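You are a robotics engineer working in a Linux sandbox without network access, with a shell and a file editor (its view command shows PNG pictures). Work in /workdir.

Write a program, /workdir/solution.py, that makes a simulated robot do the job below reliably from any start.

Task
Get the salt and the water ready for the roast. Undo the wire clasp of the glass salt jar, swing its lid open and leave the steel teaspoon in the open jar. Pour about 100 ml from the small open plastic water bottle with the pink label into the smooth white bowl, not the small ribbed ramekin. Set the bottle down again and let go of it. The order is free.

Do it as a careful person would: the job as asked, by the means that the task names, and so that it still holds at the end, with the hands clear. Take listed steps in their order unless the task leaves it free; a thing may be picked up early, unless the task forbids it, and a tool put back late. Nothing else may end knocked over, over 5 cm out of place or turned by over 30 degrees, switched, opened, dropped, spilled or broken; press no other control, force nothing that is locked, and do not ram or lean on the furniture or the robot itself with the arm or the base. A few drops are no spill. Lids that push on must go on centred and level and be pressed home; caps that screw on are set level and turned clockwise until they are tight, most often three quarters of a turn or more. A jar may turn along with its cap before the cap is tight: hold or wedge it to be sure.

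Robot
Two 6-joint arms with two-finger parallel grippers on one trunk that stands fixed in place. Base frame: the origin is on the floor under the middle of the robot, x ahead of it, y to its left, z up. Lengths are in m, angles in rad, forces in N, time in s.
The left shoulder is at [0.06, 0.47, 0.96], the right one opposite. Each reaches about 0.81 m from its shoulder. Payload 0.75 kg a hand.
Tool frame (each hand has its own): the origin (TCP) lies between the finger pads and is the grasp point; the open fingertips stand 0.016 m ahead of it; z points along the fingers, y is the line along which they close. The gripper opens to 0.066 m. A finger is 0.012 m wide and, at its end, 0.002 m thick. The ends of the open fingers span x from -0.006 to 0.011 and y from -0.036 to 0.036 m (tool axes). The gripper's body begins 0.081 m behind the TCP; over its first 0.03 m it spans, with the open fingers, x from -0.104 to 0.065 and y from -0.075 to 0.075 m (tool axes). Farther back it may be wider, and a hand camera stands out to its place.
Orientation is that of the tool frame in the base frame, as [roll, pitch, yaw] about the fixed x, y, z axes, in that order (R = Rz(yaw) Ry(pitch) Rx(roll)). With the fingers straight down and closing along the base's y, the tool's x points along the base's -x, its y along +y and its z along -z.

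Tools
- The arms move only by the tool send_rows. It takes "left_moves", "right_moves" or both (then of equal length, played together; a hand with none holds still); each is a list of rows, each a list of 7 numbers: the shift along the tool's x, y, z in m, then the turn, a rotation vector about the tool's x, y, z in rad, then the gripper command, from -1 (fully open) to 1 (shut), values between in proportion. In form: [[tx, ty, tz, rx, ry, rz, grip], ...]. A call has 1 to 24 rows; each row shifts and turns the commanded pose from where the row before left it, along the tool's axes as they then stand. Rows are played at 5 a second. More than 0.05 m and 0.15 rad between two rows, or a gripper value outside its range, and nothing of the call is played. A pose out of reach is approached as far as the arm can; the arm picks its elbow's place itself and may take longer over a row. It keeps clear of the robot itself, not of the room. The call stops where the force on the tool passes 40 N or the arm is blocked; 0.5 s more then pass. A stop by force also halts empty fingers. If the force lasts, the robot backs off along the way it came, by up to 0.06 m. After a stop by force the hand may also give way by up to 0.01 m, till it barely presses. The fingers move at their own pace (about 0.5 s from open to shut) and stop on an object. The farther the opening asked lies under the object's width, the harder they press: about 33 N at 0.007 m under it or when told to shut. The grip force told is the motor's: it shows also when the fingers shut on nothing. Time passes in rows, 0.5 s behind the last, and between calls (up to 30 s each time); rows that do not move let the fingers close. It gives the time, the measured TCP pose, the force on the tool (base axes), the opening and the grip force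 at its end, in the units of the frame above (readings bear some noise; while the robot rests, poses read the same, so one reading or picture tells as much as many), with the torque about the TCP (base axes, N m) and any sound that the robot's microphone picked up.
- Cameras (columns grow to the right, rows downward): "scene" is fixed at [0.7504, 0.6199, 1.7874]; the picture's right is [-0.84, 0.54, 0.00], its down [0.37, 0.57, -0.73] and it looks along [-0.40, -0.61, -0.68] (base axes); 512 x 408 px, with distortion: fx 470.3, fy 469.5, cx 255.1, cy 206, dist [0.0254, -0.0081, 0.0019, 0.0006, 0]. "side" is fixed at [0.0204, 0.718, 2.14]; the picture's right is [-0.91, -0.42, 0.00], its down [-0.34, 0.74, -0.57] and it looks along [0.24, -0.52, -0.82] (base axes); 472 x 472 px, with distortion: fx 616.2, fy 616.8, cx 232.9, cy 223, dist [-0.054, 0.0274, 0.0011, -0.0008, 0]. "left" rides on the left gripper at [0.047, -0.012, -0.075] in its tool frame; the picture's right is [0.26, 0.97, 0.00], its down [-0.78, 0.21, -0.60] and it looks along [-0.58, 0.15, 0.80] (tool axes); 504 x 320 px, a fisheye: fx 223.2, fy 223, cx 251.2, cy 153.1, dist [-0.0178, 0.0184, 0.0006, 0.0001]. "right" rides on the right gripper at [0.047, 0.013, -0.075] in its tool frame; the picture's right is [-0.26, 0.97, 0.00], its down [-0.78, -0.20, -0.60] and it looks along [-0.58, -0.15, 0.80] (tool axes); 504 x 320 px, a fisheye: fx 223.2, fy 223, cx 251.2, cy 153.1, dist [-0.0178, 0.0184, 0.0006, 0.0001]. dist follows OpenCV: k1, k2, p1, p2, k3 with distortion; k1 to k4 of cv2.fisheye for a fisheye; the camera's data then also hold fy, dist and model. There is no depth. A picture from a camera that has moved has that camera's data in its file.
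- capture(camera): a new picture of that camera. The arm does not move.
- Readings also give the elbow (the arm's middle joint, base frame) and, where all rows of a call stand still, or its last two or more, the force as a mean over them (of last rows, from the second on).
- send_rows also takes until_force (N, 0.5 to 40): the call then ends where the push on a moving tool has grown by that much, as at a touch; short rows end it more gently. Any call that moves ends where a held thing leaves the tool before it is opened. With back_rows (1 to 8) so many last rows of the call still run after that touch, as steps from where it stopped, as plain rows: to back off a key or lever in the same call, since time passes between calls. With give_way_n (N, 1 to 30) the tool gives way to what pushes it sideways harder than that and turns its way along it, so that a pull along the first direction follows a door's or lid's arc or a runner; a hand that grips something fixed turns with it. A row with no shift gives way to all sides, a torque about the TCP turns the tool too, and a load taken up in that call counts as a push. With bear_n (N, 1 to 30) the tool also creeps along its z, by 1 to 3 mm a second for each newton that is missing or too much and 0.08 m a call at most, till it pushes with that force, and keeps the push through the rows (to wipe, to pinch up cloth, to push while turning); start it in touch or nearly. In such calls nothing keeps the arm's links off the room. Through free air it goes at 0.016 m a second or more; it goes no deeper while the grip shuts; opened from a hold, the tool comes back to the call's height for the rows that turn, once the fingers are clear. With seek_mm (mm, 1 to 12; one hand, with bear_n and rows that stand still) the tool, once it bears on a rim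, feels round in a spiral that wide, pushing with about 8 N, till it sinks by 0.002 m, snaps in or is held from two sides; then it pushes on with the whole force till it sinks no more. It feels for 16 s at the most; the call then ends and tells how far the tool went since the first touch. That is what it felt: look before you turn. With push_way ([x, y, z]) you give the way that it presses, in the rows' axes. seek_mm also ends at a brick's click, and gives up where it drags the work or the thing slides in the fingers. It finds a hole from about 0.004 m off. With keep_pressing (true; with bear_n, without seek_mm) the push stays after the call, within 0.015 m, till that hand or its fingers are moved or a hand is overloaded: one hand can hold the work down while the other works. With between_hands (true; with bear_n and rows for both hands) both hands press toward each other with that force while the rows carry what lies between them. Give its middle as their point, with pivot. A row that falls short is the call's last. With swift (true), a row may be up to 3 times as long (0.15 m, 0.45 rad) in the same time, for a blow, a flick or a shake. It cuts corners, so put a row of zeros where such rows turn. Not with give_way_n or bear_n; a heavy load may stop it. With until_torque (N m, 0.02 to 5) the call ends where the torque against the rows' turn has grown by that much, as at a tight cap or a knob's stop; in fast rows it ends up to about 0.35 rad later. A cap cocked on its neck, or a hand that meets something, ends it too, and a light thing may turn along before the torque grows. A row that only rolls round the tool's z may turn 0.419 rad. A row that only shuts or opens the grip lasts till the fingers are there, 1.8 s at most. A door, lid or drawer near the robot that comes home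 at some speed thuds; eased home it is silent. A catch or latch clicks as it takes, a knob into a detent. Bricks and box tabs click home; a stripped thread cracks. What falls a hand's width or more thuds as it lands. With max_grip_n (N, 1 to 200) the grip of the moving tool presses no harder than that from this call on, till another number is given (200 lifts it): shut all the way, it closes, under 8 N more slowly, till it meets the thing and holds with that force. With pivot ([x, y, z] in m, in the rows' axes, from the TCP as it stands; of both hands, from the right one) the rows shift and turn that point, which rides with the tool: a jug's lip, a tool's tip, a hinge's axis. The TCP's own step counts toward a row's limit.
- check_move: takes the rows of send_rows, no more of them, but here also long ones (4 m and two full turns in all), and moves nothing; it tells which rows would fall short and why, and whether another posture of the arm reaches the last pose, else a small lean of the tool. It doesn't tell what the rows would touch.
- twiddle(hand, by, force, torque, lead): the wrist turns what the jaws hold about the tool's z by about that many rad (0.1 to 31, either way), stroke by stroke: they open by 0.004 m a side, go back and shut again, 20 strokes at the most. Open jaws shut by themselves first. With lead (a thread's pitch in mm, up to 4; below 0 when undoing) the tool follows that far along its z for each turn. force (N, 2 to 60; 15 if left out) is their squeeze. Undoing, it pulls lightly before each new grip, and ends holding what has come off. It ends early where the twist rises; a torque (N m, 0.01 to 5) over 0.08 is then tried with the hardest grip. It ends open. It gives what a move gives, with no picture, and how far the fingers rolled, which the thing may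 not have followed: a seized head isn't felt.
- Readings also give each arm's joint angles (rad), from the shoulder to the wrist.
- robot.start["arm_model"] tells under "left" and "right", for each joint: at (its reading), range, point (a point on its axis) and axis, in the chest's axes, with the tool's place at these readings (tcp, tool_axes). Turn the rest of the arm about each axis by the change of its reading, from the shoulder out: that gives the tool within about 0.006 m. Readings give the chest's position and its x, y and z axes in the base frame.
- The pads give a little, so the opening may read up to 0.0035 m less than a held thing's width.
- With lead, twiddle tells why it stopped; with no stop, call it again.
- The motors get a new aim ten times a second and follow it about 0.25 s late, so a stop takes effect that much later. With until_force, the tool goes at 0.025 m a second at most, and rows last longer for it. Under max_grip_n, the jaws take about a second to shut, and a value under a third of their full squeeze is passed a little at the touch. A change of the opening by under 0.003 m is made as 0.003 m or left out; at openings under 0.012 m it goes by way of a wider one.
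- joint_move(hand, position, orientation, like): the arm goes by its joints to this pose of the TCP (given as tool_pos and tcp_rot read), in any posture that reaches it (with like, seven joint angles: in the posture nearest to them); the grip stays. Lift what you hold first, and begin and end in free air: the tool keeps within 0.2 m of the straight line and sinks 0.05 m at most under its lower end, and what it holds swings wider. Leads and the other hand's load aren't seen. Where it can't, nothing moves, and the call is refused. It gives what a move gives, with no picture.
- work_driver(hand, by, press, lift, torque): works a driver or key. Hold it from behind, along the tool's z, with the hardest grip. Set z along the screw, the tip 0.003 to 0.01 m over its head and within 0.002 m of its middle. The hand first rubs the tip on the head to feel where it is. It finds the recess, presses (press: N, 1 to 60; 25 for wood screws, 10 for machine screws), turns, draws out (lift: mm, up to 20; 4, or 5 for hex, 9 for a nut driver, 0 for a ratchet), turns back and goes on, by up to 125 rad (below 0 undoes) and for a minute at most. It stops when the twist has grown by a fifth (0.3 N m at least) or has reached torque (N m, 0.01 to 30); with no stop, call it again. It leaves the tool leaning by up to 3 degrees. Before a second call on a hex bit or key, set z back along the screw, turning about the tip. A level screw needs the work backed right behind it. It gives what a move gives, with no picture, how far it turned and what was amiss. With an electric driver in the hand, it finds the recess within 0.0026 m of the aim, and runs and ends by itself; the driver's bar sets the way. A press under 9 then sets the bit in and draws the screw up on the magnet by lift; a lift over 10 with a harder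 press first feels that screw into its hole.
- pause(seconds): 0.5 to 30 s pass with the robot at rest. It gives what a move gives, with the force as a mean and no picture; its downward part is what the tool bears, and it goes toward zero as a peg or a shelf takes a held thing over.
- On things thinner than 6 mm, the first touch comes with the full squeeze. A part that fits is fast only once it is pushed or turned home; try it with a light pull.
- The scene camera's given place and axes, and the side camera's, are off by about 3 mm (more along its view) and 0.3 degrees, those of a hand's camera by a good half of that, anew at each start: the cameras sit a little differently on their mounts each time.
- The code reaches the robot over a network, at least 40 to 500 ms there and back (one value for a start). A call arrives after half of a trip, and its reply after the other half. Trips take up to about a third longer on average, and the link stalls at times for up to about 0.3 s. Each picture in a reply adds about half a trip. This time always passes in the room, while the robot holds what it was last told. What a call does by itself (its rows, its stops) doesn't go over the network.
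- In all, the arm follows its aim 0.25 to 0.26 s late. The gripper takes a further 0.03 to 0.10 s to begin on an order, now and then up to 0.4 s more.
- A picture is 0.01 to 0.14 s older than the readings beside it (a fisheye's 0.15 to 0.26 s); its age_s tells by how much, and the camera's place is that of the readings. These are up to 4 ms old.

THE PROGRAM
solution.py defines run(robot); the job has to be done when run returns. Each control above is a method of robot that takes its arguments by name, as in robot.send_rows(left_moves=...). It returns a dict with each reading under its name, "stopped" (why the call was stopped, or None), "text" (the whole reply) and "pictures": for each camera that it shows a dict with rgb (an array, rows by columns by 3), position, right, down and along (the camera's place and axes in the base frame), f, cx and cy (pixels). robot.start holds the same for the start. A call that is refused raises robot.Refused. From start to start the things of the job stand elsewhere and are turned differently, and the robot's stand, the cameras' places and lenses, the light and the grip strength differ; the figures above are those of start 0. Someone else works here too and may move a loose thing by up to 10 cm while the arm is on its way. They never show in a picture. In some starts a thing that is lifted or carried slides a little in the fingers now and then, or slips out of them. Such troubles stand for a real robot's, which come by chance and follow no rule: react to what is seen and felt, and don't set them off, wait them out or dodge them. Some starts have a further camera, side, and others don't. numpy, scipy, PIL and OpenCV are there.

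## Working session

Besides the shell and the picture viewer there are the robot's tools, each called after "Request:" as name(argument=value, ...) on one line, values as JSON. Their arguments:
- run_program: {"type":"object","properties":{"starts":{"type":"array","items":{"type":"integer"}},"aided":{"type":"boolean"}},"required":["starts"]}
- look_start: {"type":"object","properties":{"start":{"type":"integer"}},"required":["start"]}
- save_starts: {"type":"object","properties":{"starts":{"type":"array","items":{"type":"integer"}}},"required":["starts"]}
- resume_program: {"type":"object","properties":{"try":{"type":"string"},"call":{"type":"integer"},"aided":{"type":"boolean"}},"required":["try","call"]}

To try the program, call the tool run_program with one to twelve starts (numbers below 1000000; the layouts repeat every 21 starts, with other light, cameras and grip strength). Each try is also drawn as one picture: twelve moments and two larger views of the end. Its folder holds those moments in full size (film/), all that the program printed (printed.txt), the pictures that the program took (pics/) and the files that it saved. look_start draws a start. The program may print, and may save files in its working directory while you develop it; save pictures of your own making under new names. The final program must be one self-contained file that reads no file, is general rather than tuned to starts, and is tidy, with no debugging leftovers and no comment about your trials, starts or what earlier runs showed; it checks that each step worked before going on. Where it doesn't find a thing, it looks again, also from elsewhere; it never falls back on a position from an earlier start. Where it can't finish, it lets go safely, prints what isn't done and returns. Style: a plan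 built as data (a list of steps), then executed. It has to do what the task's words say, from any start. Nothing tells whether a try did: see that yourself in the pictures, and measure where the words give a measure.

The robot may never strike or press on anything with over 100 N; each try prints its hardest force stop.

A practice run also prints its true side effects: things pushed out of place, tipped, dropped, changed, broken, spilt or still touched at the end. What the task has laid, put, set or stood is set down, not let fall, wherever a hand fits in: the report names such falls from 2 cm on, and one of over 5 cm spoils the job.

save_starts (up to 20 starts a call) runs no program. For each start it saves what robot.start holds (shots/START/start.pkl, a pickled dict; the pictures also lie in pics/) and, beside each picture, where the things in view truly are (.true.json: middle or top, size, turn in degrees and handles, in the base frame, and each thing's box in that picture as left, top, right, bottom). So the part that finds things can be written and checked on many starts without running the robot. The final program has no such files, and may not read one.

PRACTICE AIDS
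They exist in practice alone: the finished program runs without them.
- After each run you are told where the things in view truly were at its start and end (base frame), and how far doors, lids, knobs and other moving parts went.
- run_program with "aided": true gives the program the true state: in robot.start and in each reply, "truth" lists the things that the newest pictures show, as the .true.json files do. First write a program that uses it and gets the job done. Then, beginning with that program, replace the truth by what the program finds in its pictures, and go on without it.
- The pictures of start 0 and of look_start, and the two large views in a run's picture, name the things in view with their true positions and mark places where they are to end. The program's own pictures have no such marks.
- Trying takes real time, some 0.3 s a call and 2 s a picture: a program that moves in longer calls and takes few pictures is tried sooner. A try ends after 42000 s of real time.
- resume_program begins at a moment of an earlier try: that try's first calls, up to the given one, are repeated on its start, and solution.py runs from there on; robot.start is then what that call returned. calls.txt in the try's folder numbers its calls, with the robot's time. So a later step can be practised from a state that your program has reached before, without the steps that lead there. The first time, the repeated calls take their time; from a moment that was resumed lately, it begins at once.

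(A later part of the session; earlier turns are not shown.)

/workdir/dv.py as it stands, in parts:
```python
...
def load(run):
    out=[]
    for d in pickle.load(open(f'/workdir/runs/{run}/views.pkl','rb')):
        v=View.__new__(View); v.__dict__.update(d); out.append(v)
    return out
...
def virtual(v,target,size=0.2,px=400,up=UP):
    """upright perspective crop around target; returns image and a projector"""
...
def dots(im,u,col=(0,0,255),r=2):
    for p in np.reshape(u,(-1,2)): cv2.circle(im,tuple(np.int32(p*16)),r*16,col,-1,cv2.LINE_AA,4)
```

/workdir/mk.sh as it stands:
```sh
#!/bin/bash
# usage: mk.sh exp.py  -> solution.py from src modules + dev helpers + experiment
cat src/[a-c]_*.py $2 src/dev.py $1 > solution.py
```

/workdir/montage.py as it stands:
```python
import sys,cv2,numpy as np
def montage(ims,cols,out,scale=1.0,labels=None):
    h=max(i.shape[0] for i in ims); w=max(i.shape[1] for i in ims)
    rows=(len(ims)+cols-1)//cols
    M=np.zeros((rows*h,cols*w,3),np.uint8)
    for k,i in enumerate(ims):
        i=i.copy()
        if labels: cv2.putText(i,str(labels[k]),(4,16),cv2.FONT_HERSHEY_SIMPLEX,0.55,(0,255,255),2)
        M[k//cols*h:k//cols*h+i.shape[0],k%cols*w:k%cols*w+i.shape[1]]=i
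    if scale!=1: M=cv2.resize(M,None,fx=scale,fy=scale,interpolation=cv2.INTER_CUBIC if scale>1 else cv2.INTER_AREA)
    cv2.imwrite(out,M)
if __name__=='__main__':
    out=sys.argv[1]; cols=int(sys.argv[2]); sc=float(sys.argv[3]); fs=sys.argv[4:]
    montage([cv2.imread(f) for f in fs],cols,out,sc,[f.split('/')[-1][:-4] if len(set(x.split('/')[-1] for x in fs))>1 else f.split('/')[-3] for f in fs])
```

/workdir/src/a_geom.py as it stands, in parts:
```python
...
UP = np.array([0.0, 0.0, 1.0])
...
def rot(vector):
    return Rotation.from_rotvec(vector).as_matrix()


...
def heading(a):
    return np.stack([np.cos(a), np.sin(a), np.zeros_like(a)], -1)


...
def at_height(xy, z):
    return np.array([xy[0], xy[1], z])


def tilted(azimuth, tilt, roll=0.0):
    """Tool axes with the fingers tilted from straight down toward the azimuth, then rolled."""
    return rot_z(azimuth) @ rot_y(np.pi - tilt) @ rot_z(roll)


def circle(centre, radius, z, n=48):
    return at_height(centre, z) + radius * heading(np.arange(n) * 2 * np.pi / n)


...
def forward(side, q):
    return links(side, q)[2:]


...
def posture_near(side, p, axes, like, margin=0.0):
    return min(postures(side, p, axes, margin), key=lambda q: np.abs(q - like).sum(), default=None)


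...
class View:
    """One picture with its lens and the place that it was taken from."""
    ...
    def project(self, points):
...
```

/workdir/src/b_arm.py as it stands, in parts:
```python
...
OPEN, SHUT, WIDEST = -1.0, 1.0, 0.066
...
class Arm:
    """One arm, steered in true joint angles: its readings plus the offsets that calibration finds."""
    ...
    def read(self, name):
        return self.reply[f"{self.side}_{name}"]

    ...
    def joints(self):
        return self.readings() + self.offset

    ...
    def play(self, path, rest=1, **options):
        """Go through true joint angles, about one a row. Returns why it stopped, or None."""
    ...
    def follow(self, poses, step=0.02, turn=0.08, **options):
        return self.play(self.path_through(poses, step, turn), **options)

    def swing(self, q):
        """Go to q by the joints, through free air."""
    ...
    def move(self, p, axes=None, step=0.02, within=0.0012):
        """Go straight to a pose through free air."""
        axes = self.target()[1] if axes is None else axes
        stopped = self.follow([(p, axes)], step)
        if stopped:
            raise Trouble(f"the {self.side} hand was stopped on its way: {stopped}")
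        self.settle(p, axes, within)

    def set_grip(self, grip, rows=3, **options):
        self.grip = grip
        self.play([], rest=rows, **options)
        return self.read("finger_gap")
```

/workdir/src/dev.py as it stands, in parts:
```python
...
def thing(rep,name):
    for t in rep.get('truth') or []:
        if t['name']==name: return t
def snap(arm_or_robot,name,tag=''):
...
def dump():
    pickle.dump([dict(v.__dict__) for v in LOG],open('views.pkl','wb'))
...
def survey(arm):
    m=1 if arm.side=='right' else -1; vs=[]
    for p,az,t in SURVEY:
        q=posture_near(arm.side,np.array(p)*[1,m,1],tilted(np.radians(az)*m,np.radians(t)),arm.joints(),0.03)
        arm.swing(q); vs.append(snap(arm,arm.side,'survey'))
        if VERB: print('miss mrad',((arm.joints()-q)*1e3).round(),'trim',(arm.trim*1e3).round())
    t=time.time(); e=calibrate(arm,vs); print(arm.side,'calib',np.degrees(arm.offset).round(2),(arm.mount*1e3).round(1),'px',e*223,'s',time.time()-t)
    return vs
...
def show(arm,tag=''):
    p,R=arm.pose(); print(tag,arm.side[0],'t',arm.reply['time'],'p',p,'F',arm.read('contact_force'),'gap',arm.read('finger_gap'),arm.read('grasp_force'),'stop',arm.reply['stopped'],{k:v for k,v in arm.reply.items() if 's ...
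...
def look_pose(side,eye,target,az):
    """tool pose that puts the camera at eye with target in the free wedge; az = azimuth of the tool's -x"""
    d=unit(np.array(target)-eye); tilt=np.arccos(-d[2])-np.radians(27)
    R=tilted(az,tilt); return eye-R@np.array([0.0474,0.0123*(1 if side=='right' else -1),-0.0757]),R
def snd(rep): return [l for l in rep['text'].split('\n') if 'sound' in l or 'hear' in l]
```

Request:
resume_program(try="007_start0", call=31, aided=true)

```text
start 0: the program ran to its end; ended at 94 s after 53 calls; force stops 0; side effects: salt jar lid is still touched; picture: runs/012_start0/film.png
truly, at the start (base frame, m): wire clasp middle [0.324, -0.158, 1.029], turned to 0.0 degrees (shut 0.0, open 150.0); salt jar lid middle [0.381, -0.154, 1.03], turned to -0.0 degrees (shut 0.0, open 125.0); teaspoon middle [0.372, 0.078, 0.897], turned 45.0 degrees; salt jar middle [0.381, -0.154, 0.954], turned -86.0 degrees; water bottle middle [0.371, 0.182, 0.971], turned 89.0 degrees; white bowl middle [0.687, -0.089, 0.925], turned -69.0 degrees; potato chunk middle [0.331, -0.418, 0.963], turned -29.0 degrees; rosemary sprig middle [0.371, -0.397, 0.959], turned 14.0 degrees; potato chunk middle [0.271, -0.449, 0.97], turned -120.0 degrees; rosemary sprig middle [0.372, -0.428, 0.966], turned -92.0 degrees; potato chunk middle [0.366, -0.397, 0.931], turned -54.0 degrees; potato chunk middle [0.291, -0.434, 0.936], turned 79.0 degrees; green pepper strip middle [0.415, -0.368, 0.939], turned 179.0 degrees; potato chunk middle [0.327, -0.418, 0.93], turned 132.0 degrees; potato chunk middle [0.404, -0.387, 0.939], turned 109.0 degrees; water bottle cap middle [0.45, 0.27, 0.898], turned -180.0 degrees
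truly, at the end (base frame, m): wire clasp middle [0.3, -0.147, 0.999], turned to 97.6 degrees (shut 0.0, open 150.0); salt jar lid middle [0.473, -0.153, 1.063], turned to 125.0 degrees (shut 0.0, open 125.0); teaspoon middle [0.372, 0.078, 0.897], turned 45.0 degrees; salt jar middle [0.382, -0.15, 0.954], turned -92.0 degrees; water bottle middle [0.371, 0.182, 0.971], turned 89.0 degrees; white bowl middle [0.687, -0.089, 0.925], turned -69.0 degrees; red onion slice middle [0.536, -0.316, 0.938], turned -153.0 degrees; potato chunk middle [0.536, -0.341, 0.955], turned 23.0 degrees; red onion slice middle [0.545, -0.327, 0.936], turned 134.0 degrees; rosemary sprig middle [0.497, -0.353, 0.966], turned 134.0 degrees; potato chunk middle [0.578, -0.327, 0.934], turned -58.0 degrees; potato chunk middle [0.504, -0.334, 0.923], turned 114.0 degrees; tomato wedge middle [0.567, -0.357, 0.928], turned -26.0 degrees; potato chunk middle [0.55, -0.375, 0.944], turned -33.0 degrees; potato chunk middle [0.502, -0.37, 0.932], turned -14.0 degrees; orange pepper strip middle [0.461, -0.378, 0.948], turned 161.0 degrees
truly, parts that move: wire clasp turns from 0 (shut) to 150 (open) degrees: 0 at the start, 0 to 97.6 on the way, 97.6 at the end; salt jar lid turns from 0 (shut) to 125 (open) degrees: -0 at the start, -0 to 125 on the way, 125 at the end
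under [ 1.35  0.06  2.1   1.68 -1.25  0.54] jar ([0.382, -0.152, 0.954], -89.0, 0) clasp 97.5 lid -0.0  
a 5 [ 1.34  0.01  2.06  1.74 -1.22  0.43] jar ([0.382, -0.152, 0.954], -89.0, 0) clasp 97.5 lid 4.7  
a 15 [ 1.31 -0.03  1.98  1.86 -1.19  0.27] jar ([0.382, -0.152, 0.954], -89.0, 0) clasp 97.5 lid 13.9  
a 25 [ 1.27 -0.05  1.89  1.98 -1.18  0.11] jar ([0.382, -0.152, 0.954], -89.0, 0) clasp 97.5 lid 23.5  
a 35 [ 1.21 -0.05  1.78  2.12 -1.18 -0.07] jar ([0.382, -0.152, 0.954], -89.0, 0) clasp 97.5 lid 32.7  
a 45 [ 1.15 -0.03  1.66  2.25 -1.2  -0.23] jar ([0.382, -0.152, 0.954], -89.0, 0) clasp 97.5 lid 43.6  
a 55 [ 1.08  0.01  1.52  2.39 -1.24 -0.38] jar ([0.382, -0.152, 0.954], -89.0, 0) clasp 97.5 lid 53.9  
a 65 [ 1.    0.07  1.38  2.51 -1.29 -0.52] jar ([0.382, -0.152, 0.954], -89.0, 0) clasp 97.5 lid 63.6  
back [ 1.44 -0.05  2.02  1.76 -1.35  0.35] jar ([0.382, -0.152, 0.954], -89.0, 0) clasp 97.5 lid -0.0  ['heard: thud']
under [ 0.5  -0.1   2.31  1.76  0.87 -0.61] jar ([0.382, -0.15, 0.954], -92.0, 0) clasp 97.5 lid -0.0  
a 5 [ 0.49 -0.12  2.24  1.65  0.89 -0.38] jar ([0.382, -0.15, 0.954], -92.0, 0) clasp 97.5 lid 5.7  
a 15 [ 0.46 -0.12  2.14  1.51  0.95 -0.07] jar ([0.382, -0.15, 0.954], -92.0, 0) clasp 97.5 lid 16.5  
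a 25 [ 0.43 -0.08  2.04  1.42  1.03  0.19] jar ([0.382, -0.15, 0.954], -92.0, 0) clasp 97.5 lid 26.2  
a 35 [ 0.4  -0.04  1.92  1.35  1.12  0.44] jar ([0.382, -0.15, 0.954], -92.0, 0) clasp 97.6 lid 35.9  
a 45 [0.37 0.03 1.8  1.32 1.21 0.65] jar ([0.382, -0.15, 0.954], -92.0, 0) clasp 97.6 lid 45.9  
a 55 [0.35 0.11 1.68 1.31 1.3  0.85] jar ([0.382, -0.15, 0.954], -92.0, 0) clasp 97.6 lid 55.9  
a 65 [0.33 0.2  1.55 1.31 1.39 1.05] jar ([0.382, -0.15, 0.954], -92.0, 0) clasp 97.6 lid 66.1  
a 75 [0.3  0.29 1.44 1.34 1.46 1.22] jar ([0.382, -0.15, 0.954], -92.0, 0) clasp 97.6 lid 75.7  
a 85 [0.29 0.39 1.31 1.36 1.53 1.41] jar ([0.382, -0.15, 0.954], -92.0, 0) clasp 97.6 lid 85.7  
a 95 [0.27 0.49 1.2  1.41 1.58 1.59] jar ([0.382, -0.15, 0.954], -92.0, 0) clasp 97.6 lid 111.6  
a 105 [0.26 0.59 1.1  1.45 1.62 1.76] jar ([0.382, -0.15, 0.954], -92.0, 0) clasp 97.6 lid 121.6  
a 115 [0.25 0.67 1.01 1.51 1.65 1.92] jar ([0.382, -0.15, 0.954], -92.0, 0) clasp 97.6 lid 125.0  
a 125 [0.25 0.76 0.93 1.56 1.67 2.08] jar ([0.382, -0.15, 0.954], -92.0, 0) clasp 97.6 lid 125.0
```

```bash
cd /workdir
cat > e10.py <<'E'
def run(robot):
    L=Arm(robot,'left'); survey(L)
    b=np.array(thing(robot.start,'water bottle')['centre']); print(thing(robot.start,'water bottle'),thing(robot.start,'white bowl'))
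    for az,back,z,tl in ((-20,.10,1.02,55),(-20,.06,.965,65)):
        A=tilted(np.radians(az),np.radians(tl)); p=at_height(b,z)-A[:,2]*back
        L.swing(posture_near('left',p+UP*.03,A,L.joints(),.03)); L.move(p,A); snap(L,'left'); print(L.joints())
    print(repr(L.offset),repr(L.mount),repr(L.trim))
    dump()
E
./mk.sh e10.py
```

```text
(no output)
```

Request:
run_program(starts=[14], aided=true)

```text
start 14: the program ran to its end; ended at 34 s after 28 calls; force stops 0; side effects: none; picture: runs/013_start14/film.png
truly, at the start (base frame, m): wire clasp middle [0.307, -0.011, 1.029], turned to 0.0 degrees (shut 0.0, open 150.0); salt jar lid middle [0.364, -0.006, 1.03], turned to -0.0 degrees (shut 0.0, open 125.0); teaspoon middle [0.398, 0.177, 0.897], turned -92.0 degrees; salt jar middle [0.364, -0.006, 0.954], turned -85.0 degrees; water bottle middle [0.48, 0.31, 0.971], turned 119.0 degrees; white bowl middle [0.592, 0.062, 0.925], turned 12.0 degrees; rosemary sprig middle [0.318, -0.423, 0.968], turned 165.0 degrees; tomato wedge middle [0.294, -0.487, 0.95], turned -65.0 degrees; tomato wedge middle [0.334, -0.482, 0.949], turned -5.0 degrees; white onion slice middle [0.283, -0.403, 0.959], turned -90.0 degrees; rosemary sprig middle [0.345, -0.448, 0.95], turned 126.0 degrees; red pepper strip middle [0.29, -0.43, 0.944], turned -9.0 degrees; potato chunk middle [0.263, -0.411, 0.953], turned 150.0 degrees; rosemary sprig middle [0.384, -0.479, 0.953], turned -64.0 degrees; potato chunk middle [0.289, -0.461, 0.929], turned -5.0 degrees; potato chunk middle [0.341, -0.52, 0.937], turned -99.0 degrees
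truly, at the end (base frame, m): wire clasp middle [0.307, -0.011, 1.029], turned to 0.0 degrees (shut 0.0, open 150.0); salt jar lid middle [0.364, -0.006, 1.03], turned to -0.0 degrees (shut 0.0, open 125.0); teaspoon middle [0.398, 0.177, 0.897], turned -92.0 degrees; salt jar middle [0.364, -0.006, 0.954], turned -85.0 degrees; water bottle middle [0.48, 0.31, 0.971], turned 119.0 degrees; white bowl middle [0.592, 0.062, 0.925], turned 12.0 degrees; water bottle cap middle [0.4, 0.42, 0.898], turned -180.0 degrees; rosemary sprig middle [0.318, -0.423, 0.968], turned 165.0 degrees; tomato wedge middle [0.294, -0.487, 0.95], turned -65.0 degrees; tomato wedge middle [0.334, -0.482, 0.949], turned -5.0 degrees; white onion slice middle [0.283, -0.403, 0.959], turned -90.0 degrees; rosemary sprig middle [0.345, -0.448, 0.95], turned 126.0 degrees; red pepper strip middle [0.29, -0.43, 0.944], turned -9.0 degrees; potato chunk middle [0.263, -0.411, 0.953], turned 150.0 degrees; rosemary sprig middle [0.384, -0.479, 0.953], turned -64.0 degrees; potato chunk middle [0.289, -0.461, 0.929], turned -5.0 degrees
truly, parts that move: wire clasp turns from 0 (shut) to 150 (open) degrees: 0 at the start, 0 to 0 on the way, 0 at the end; salt jar lid turns from 0 (shut) to 125 (open) degrees: -0 at the start, -0 to -0 on the way, -0 at the end
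left calib [ 0.    0.05  0.04 -0.02  1.62  3.75] [ 0.1  0.  -0.2  0.5  0.4  0.6] px 1.5909688796555685 s 1.5570018291473389
{'name': 'water bottle', 'centre': [0.48, 0.31, 0.971], 'size': [0.058, 0.058, 0.163], 'yaw': 119.0, 'tilt': 0, 'foot_top_z': [0.89, 1.053]} {'name': 'white bowl', 'centre': [0.592, 0.062, 0.925], 'size': [0.156, 0.152, 0.069], 'yaw': 12.0, 'tilt': 0, 'foot_top_z': [0.89, 0.959]}
[-0.3803 -0.4962  2.267   0.0634  0.4078 -0.0797]
[-0.378  -0.2557  2.5101 -0.1152 -0.243   0.0989]
array([ 0.    ,  0.0009,  0.0007, -0.0004,  0.0283,  0.0654]) array([ 0.0001,  0.    , -0.0002,  0.0005,  0.0004,  0.0006]) array([-0.0031, -0.007 , -0.0033, -0.0136, -0.0036,  0.0088])
```

```bash
cd /workdir && python3 - <<'E'
from dv import *
V=load('013_start14'); ims=[]
b=np.array([.48,.31,0])
for v in V[-2:]+[V[0],V[1]]:
    im=cv2.resize(v.rgb[...,::-1],None,fx=2,fy=2,interpolation=cv2.INTER_CUBIC)
    for r,z in((.029,.89),(.029,.975),(.016,1.036),(.013,1.053)): dots(im,v.project(circle(b,r,z,24))*2+.5,(0,255,0),1)
    ims.append(np.ascontiguousarray(im[::-1,::-1]))
montage(ims,2,'v/a.png',1,list(range(4)))
E
tail -5 runs/013_start14/calls.txt
```

```text
24 29.7 s send_rows
25 31.1 s send_rows
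26 32.1 s send_rows
27 33.2 s send_rows
28 33.4 s capture
```

View /workdir/v/a.png

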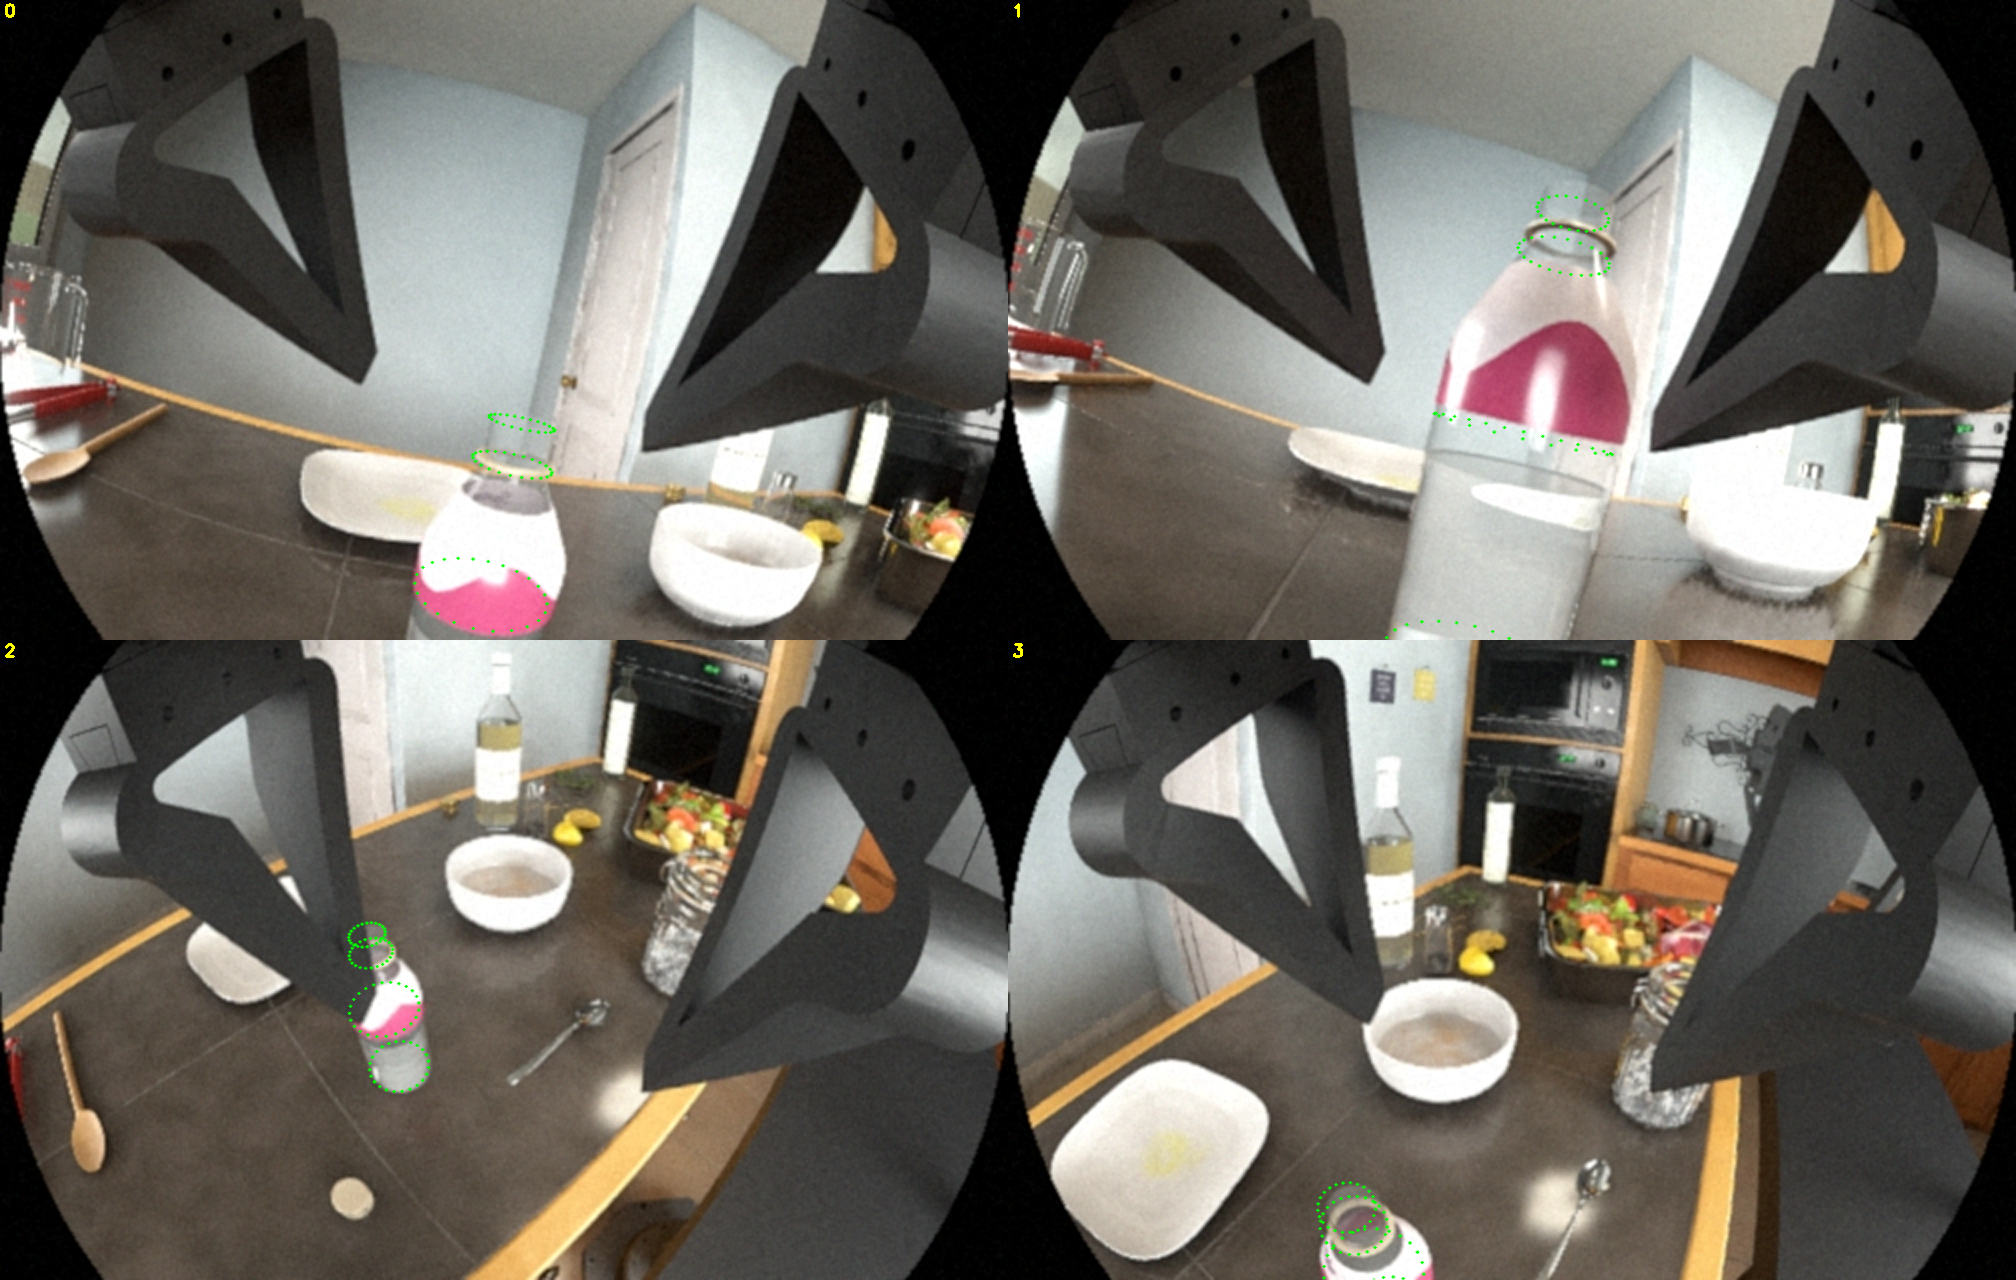

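```bash
cd /workdir && cat > e11.py <<'E'
def run(robot):
    L=Arm(robot,'left'); L.offset=np.array([ 0.,0.0009,0.0007,-0.0004,0.0283,0.0654]); L.trim=np.array([-0.0031, -0.007 , -0.0033, -0.0136, -0.0036,  0.0088])
    L.aim=forward('left',L.goal+L.trim)
    b=np.array([.475,.311,.89]); w=np.array([.587,.062,0])
    az=np.radians(-20); A=tilted(az,np.radians(72)); g=at_height(b,.96)-A[:,0]*.004
    L.move(g-A[:,2]*.055,A); snap(L,'left','pre')
    L.move(g+A[:,2]*.002,A); snap(L,'left','at'); show(L,'at')
    L.set_grip(SHUT,8,max_grip_n=12); show(L,'shut'); snap(L,'left','held')
    p,A=L.pose(); print(thing(L.reply,'water bottle'))
    d=heading(az-np.pi/2); ax=np.cross(UP,d)
    lip0=at_height(b+d*.013,1.053)
    def pose(th,lip):
        Q=rot(ax*np.radians(th)); return lip+Q@(p-lip0),Q@A
    L.move(p+UP*.08,A); show(L,'up'); snap(L,'left','up'); print(thing(L.reply,'water bottle'))
    L.move(*pose(30,at_height(w-d*.02,1.12)));snap(L,'left','30')
    L.move(*pose(55,at_height(w-d*.02,1.04)));snap(L,'left','55');snap(L,'scene','55')
    print(L.reply['text'])
    for th in range(62,89,2):
        L.follow([pose(th,at_height(w-d*.02,1.025-(th-60)*.0009))],rest=2); s1=snd(L.reply)
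        v=snap(L,'left',str(th)); snap(L,'scene',str(th))
        L.play([],rest=8); q,B=L.pose(); up=B@A.T@UP
        t=thing(dict(truth=v.truth),'water bottle')
        print(th,'%.1f'%np.degrees(np.arccos(up[2])),t and (t['centre'],t['tilt']),s1,snd(L.reply),L.read('mean force'),L.read('finger_gap'),L.reply['stopped'])
        snap(L,'left',str(th)+'b')
    L.move(*pose(55,at_height(w-d*.02,1.04)));snap(L,'left','55');snap(L,'scene','55')
    L.move(*pose(0,at_height(w-d*.12,1.14)));snap(L,'left','0')
    L.move(p+UP*.05,A);L.move(p+UP*.002,A);snap(L,'left','down');L.set_grip(OPEN,5);L.move(g-A[:,2]*.06,A);snap(L,'left','end');snap(L,'scene','end');snap(L,'side','end')
    L.move(g-A[:,2]*.06+UP*.15,A)
    for az,eye in((-40,(.50,.14,1.15)),(-40,(.52,.12,1.08))):
        L.swing(posture_near('left',*look_pose('left',np.array(eye),at_height(w,.92),np.radians(az)),L.joints())); snap(L,'left','bowl')
    dump()
E
./mk.sh e11.py
```

```text
(no output)
```

Request:
resume_program(try="013_start14", call=27, aided=true)

```text
start 14: the program crashed; ended at 158 s after 123 calls; force stops 0; side effects: none; picture: runs/014_start14/film.png
truly, at the start (base frame, m): wire clasp middle [0.307, -0.011, 1.029], turned to 0.0 degrees (shut 0.0, open 150.0); salt jar lid middle [0.364, -0.006, 1.03], turned to -0.0 degrees (shut 0.0, open 125.0); teaspoon middle [0.398, 0.177, 0.897], turned -92.0 degrees; salt jar middle [0.364, -0.006, 0.954], turned -85.0 degrees; water bottle middle [0.48, 0.31, 0.971], turned 119.0 degrees; white bowl middle [0.592, 0.062, 0.925], turned 12.0 degrees; rosemary sprig middle [0.318, -0.423, 0.968], turned 165.0 degrees; tomato wedge middle [0.294, -0.487, 0.95], turned -65.0 degrees; tomato wedge middle [0.334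, -0.482, 0.949], turned -5.0 degrees; white onion slice middle [0.283, -0.403, 0.959], turned -90.0 degrees; rosemary sprig middle [0.345, -0.448, 0.95], turned 126.0 degrees; red pepper strip middle [0.29, -0.43, 0.944], turned -9.0 degrees; potato chunk middle [0.263, -0.411, 0.953], turned 150.0 degrees; rosemary sprig middle [0.384, -0.479, 0.953], turned -64.0 degrees; potato chunk middle [0.289, -0.461, 0.929], turned -5.0 degrees; potato chunk middle [0.341, -0.52, 0.937], turned -99.0 degrees
truly, at the end (base frame, m): wire clasp middle [0.307, -0.011, 1.029], turned to 0.0 degrees (shut 0.0, open 150.0); salt jar lid middle [0.364, -0.006, 1.03], turned to -0.0 degrees (shut 0.0, open 125.0); teaspoon middle [0.398, 0.177, 0.897], turned -92.0 degrees; salt jar middle [0.364, -0.006, 0.954], turned -85.0 degrees; water bottle middle [0.485, 0.311, 0.971], turned 121.0 degrees; white bowl middle [0.603, 0.034, 0.925], turned 23.0 degrees; water bottle cap middle [0.4, 0.42, 0.898], turned -180.0 degrees; rosemary sprig middle [0.318, -0.423, 0.968], turned 165.0 degrees; tomato wedge middle [0.294, -0.487, 0.95], turned -65.0 degrees; tomato wedge middle [0.334, -0.482, 0.949], turned -5.0 degrees; white onion slice middle [0.283, -0.403, 0.959], turned -90.0 degrees; rosemary sprig middle [0.345, -0.448, 0.95], turned 126.0 degrees; red pepper strip middle [0.29, -0.43, 0.944], turned -9.0 degrees; potato chunk middle [0.263, -0.411, 0.953], turned 150.0 degrees; rosemary sprig middle [0.384, -0.479, 0.953], turned -64.0 degrees; potato chunk middle [0.289, -0.461, 0.929], turned -5.0 degrees
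truly, parts that move: wire clasp turns from 0 (shut) to 150 (open) degrees: 0 at the start, 0 to 0 on the way, 0 at the end; salt jar lid turns from 0 (shut) to 125 (open) degrees: -0 at the start, -0 to -0 on the way, -0 at the end
rce: [-0.2, -2.8, 14.2]
left_moment: [-0.71, 1.64, -0.19]
left_finger_gap: 0.0511
left_grasp_force: 9.6
left_joint angles: [0.677, 0.567, 0.0, 1.499, 1.168, -0.674, -1.878]
left_elbow: [0.2249, 0.338, 1.1809]
right_tool_pos: [0.3008, -0.4699, 1.1587]
right_tcp_rot: [3.136, -0.005, 3.136]
right_contact_force: [0.1, -0.5, -0.6]
right_moment: [-0.03, 0.02, 0.02]
right_finger_gap: 0.0659
right_grasp_force: 0.1
right_joint angles: [-0.003, -0.335, 0.0, 1.581, 0.005, 1.901, 0.002]
right_elbow: [0.017, -0.4702, 1.2631]
left joints allow a turn about the tool's z of: [1.047, -4.887]
chest position: [-0.0004, -0.0, 0.96]
chest axes: [[1.0, 0.0, 0.0004], [0.0, 1.0, 0.0], [-0.0004, 0.0, 1.0]]
62 64.3 ([0.627, 0.157, 0.982], 64) [] [] [1.95, -1.57, 6.58] 0.0511 None
64 66.2 ([0.628, 0.159, 0.979], 66) [] [] [0.04, 0.73, 5.17] 0.0511 None
66 68.0 ([0.627, 0.16, 0.978], 68) [] [] [-1.49, 1.37, 5.71] 0.0511 None
68 70.3 ([0.627, 0.16, 0.979], 70) [] [] [-1.04, 0.93, 4.22] 0.0511 None
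70 72.2 ([0.627, 0.161, 0.98], 72) [] [] [-3.71, 3.72, 4.36] 0.0511 None
72 74.4 ([0.627, 0.161, 0.981], 74) [] [] [-3.98, 3.45, 4.57] 0.0511 None
74 76.4 ([0.628, 0.161, 0.981], 76) [] [] [-4.27, 3.46, 4.2] 0.0511 None
76 78.4 ([0.628, 0.163, 0.982], 77) [] [] [-3.53, 3.1, 2.64] 0.0511 None
78 80.7 ([0.628, 0.163, 0.98], 80) [] [] [-8.68, 8.34, 2.24] 0.0511 None
80 82.6 ([0.628, 0.163, 0.981], 82) [] [] [-8.24, 7.13, 2.55] 0.0511 None
82 84.6 ([0.628, 0.161, 0.984], 84) [] [] [1.15, -0.62, 2.42] 0.0511 None
84 86.5 ([0.628, 0.161, 0.985], 85) [] [] [-3.86, 3.09, 3.14] 0.0511 None
86 89.0 ([0.628, 0.162, 0.986], 88) [] [] [-4.77, 4.53, 3.6] 0.0511 None
88 90.9 ([0.628, 0.162, 0.987], 90) [] [] [-5.68, 5.33, 2.46] 0.0507 None
Traceback (most recent call last):
  File "solution.py", line 443, in run
    L.move(g-A[:,2]*.06+UP*.15,A)
    ~~~~~~^^^^^^^^^^^^^^^^^^^^^^^
  File "solution.py", line 282, in move
    stopped = self.follow([(p, axes)], step)
  File "solution.py", line 249, in follow
    return self.play(self.path_through(poses, step, turn), **options)
                     ~~~~~~~~~~~~~~~~~^^^^^^^^^^^^^^^^^^^
  File "solution.py", line 243, in path_through
    raise Trouble(f"the {self.side} arm cannot follow the way")
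<run_path>.Trouble: the left arm cannot follow the way
```

```bash
cd /workdir && head -8 runs/014_start14/printed.txt | cut -c1-260; ls runs/014_start14/pics | grep png | tr '\n' ' '; ls runs/014_start14; cat runs/014_start14/pics/$(ls runs/014_start14/pics | grep 'left.json' | tail -1)
```

```text
at l t 42.9 p [0.4783 0.3103 0.9627] F [-12.1, 7.4, 1.1] gap 0.0659 0.0 stop None {}
shut l t 46.3 p [0.4792 0.3093 0.9616] F [-6.6, 3.0, 0.9] gap 0.0511 9.7 stop None {}
{'name': 'water bottle', 'centre': [0.481, 0.311, 0.972], 'size': [0.058, 0.058, 0.163], 'yaw': 120.0, 'tilt': 0, 'foot_top_z': [0.89, 1.053]}
up l t 52.7 p [0.4789 0.3095 1.0404] F [4.7, -1.6, -10.7] gap 0.0511 9.6 stop None {}
{'name': 'water bottle', 'centre': [0.481, 0.312, 1.051], 'size': [0.058, 0.058, 0.163], 'yaw': 120.0, 'tilt': 0, 'foot_top_z': [0.969, 1.132]}
time: 67.5
left_tool_pos: [0.6276, 0.161, 1.0068]
left_tcp_rot: [1.768, 0.646, 1.634]
038_left.png 045_left.png 048_left.png 055_left.png 062_left.png 069_left.png 070_scene.png 072_left.png 073_scene.png 075_left.png 077_left.png 078_scene.png 080_left.png 082_left.png 083_scene.png 085_left.png 087_left.png 088_scene.png 090_left.png 092_left.png 093_scene.png 095_left.png 097_left.png 098_scene.png 100_left.png 102_left.png 103_scene.png 105_left.png 107_left.png 108_scene.png 110_left.png 112_left.png 113_scene.png 115_left.png 117_left.png 118_scene.png 120_left.png 122_left.png 123_scene.png 125_left.png 127_left.png 128_scene.png 130_left.png 132_left.png 133_scene.png 135_left.png 137_left.png 138_scene.png 140_left.png 147_left.png 148_scene.png 151_left.png 158_left.png 163_left.png 164_scene.png 165_side.png calls.txt
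film
film.png
pics
printed.txt
solution.py
{"position": [0.3382, 0.3439, 0.9674], "right": [0.2314, 0.9247, -0.3024], "down": [-0.2416, 0.3557, 0.9028], "along": [0.9424, -0.136, 0.3057], "f": 223.2, "cx": 251.2, "cy": 153.1, "fy": 223.0, "dist": [-0.0178, 0.0184, 0.0006, 0.0001], "model": "fisheye", "age_s": 0.182}
```

```bash
cd /workdir && python3 - <<'E'
from dv import *
ims=[];L=[45,55,62,69,80,90,100,105,110,115,120,130,140,147,151,163]
for i in L:
    im=cv2.imread('runs/014_start14/pics/%03d_left.png'%i); ims.append(np.ascontiguousarray(im[::-1,::-1]))
montage(ims,4,'v/a.png',1,L)
ims=[];L=[70,83,98,108,113,118,138,164]
for i in L:
    im=cv2.imread('runs/014_start14/pics/%03d_scene.png'%i); ims.append(im)
cv2.imwrite('v/b.png',ims[3])
E
```

```text
(no output)
```

View /workdir/v/a.png

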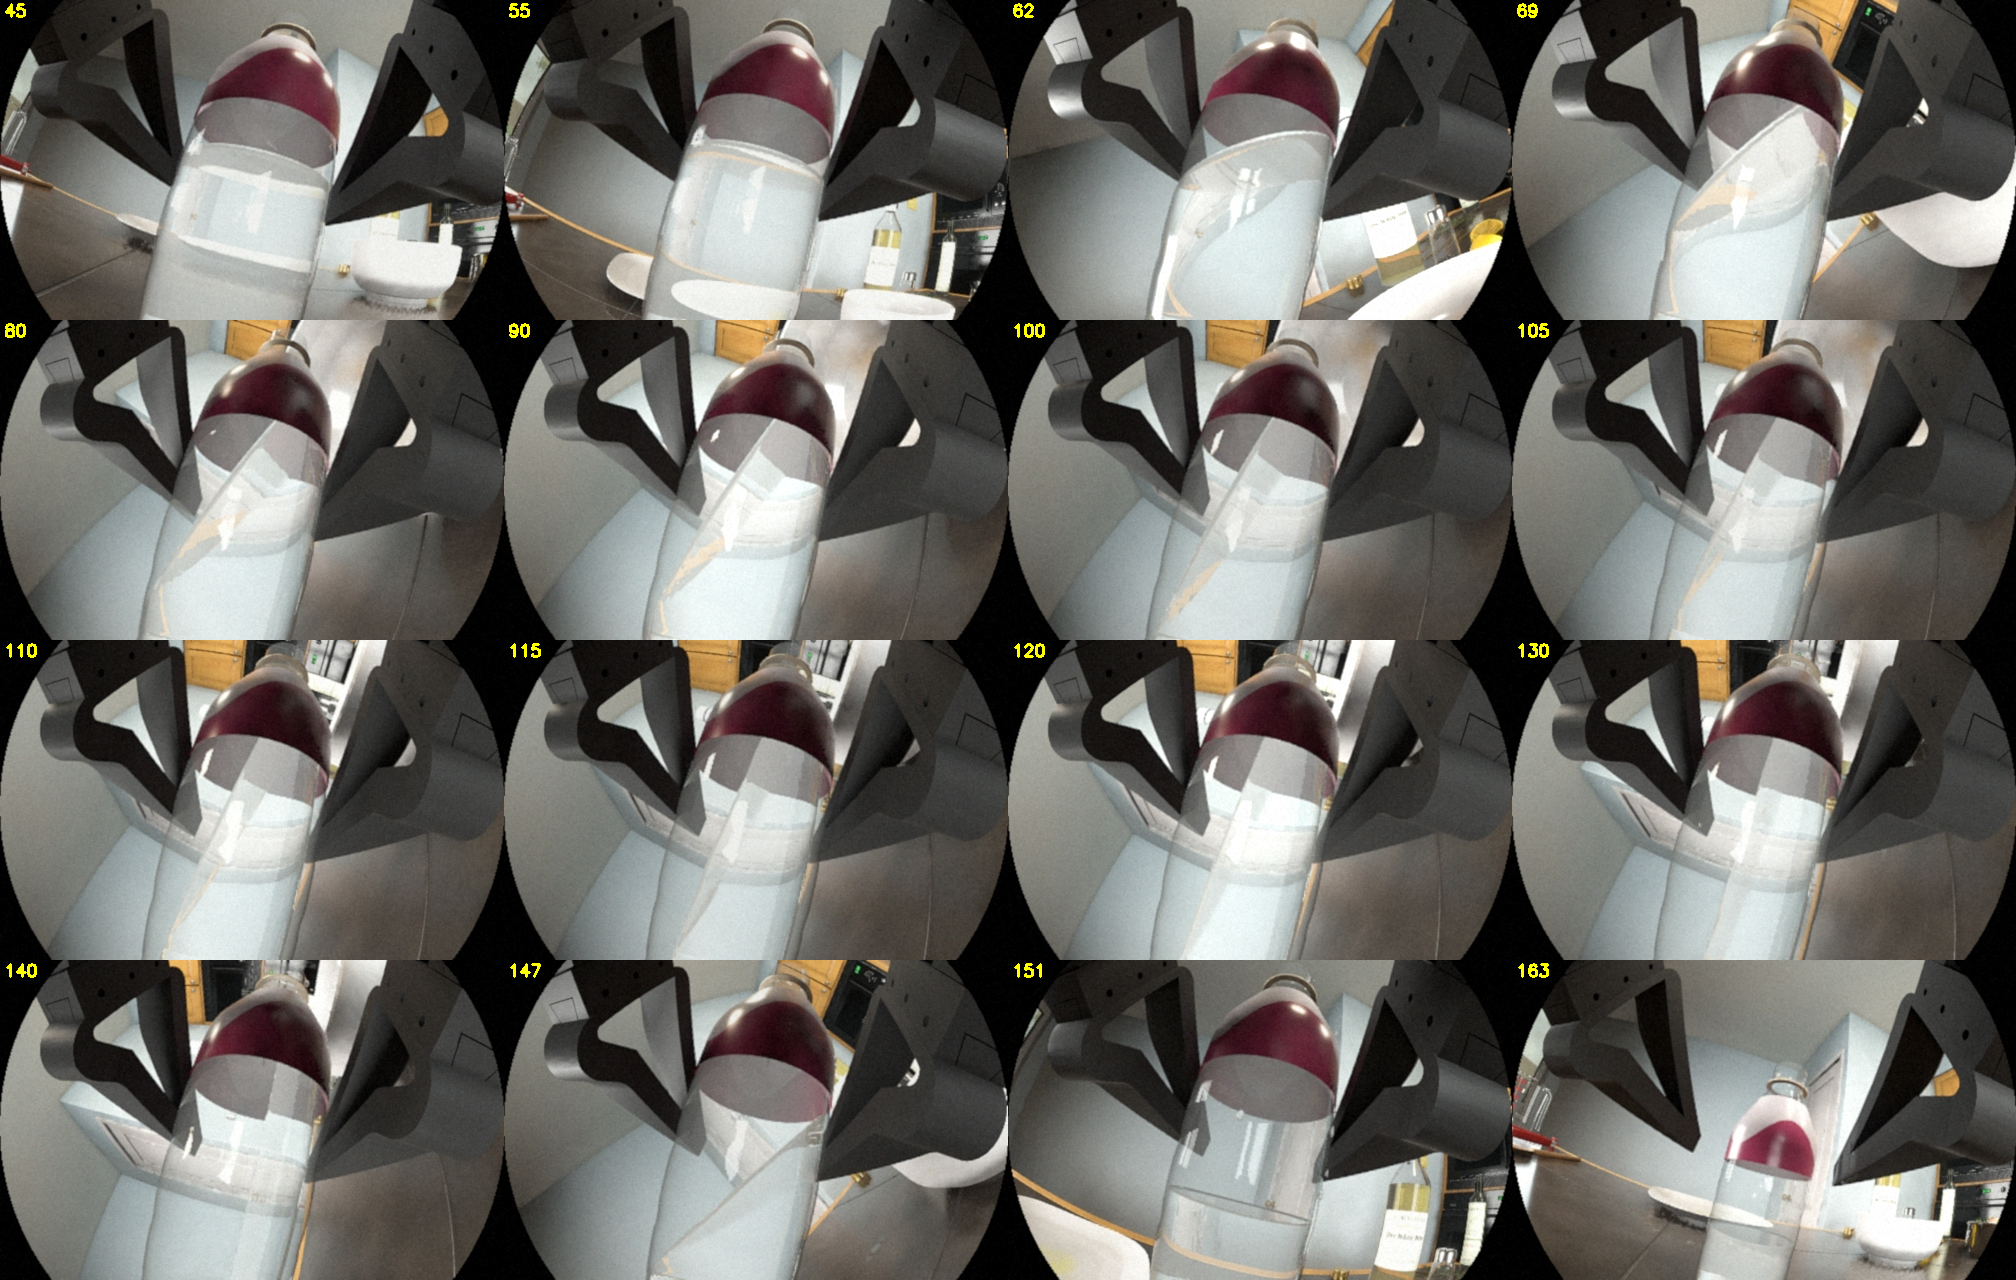

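```bash
cd /workdir && cat >> dv.py <<'E'
import json
def pic(run,i):
    f=glob.glob(f'/workdir/runs/{run}/pics/%03d_*.png'%i)[0]; d=json.load(open(f[:-3]+'json')); d['rgb']=cv2.imread(f)[...,::-1]
    return View(d,f[:-4].split('_')[-1])
E
python3 - <<'E'
from dv import *
L=[70,73,83,98,103,108,113,118,128,138,164,165]
ims=[virtual(pic('014_start14',i),np.array([.6,.08,.97]),.3,450)[0] for i in L]
montage(ims,4,'v/a.png',1,L)
E
```

```text
(no output)
```

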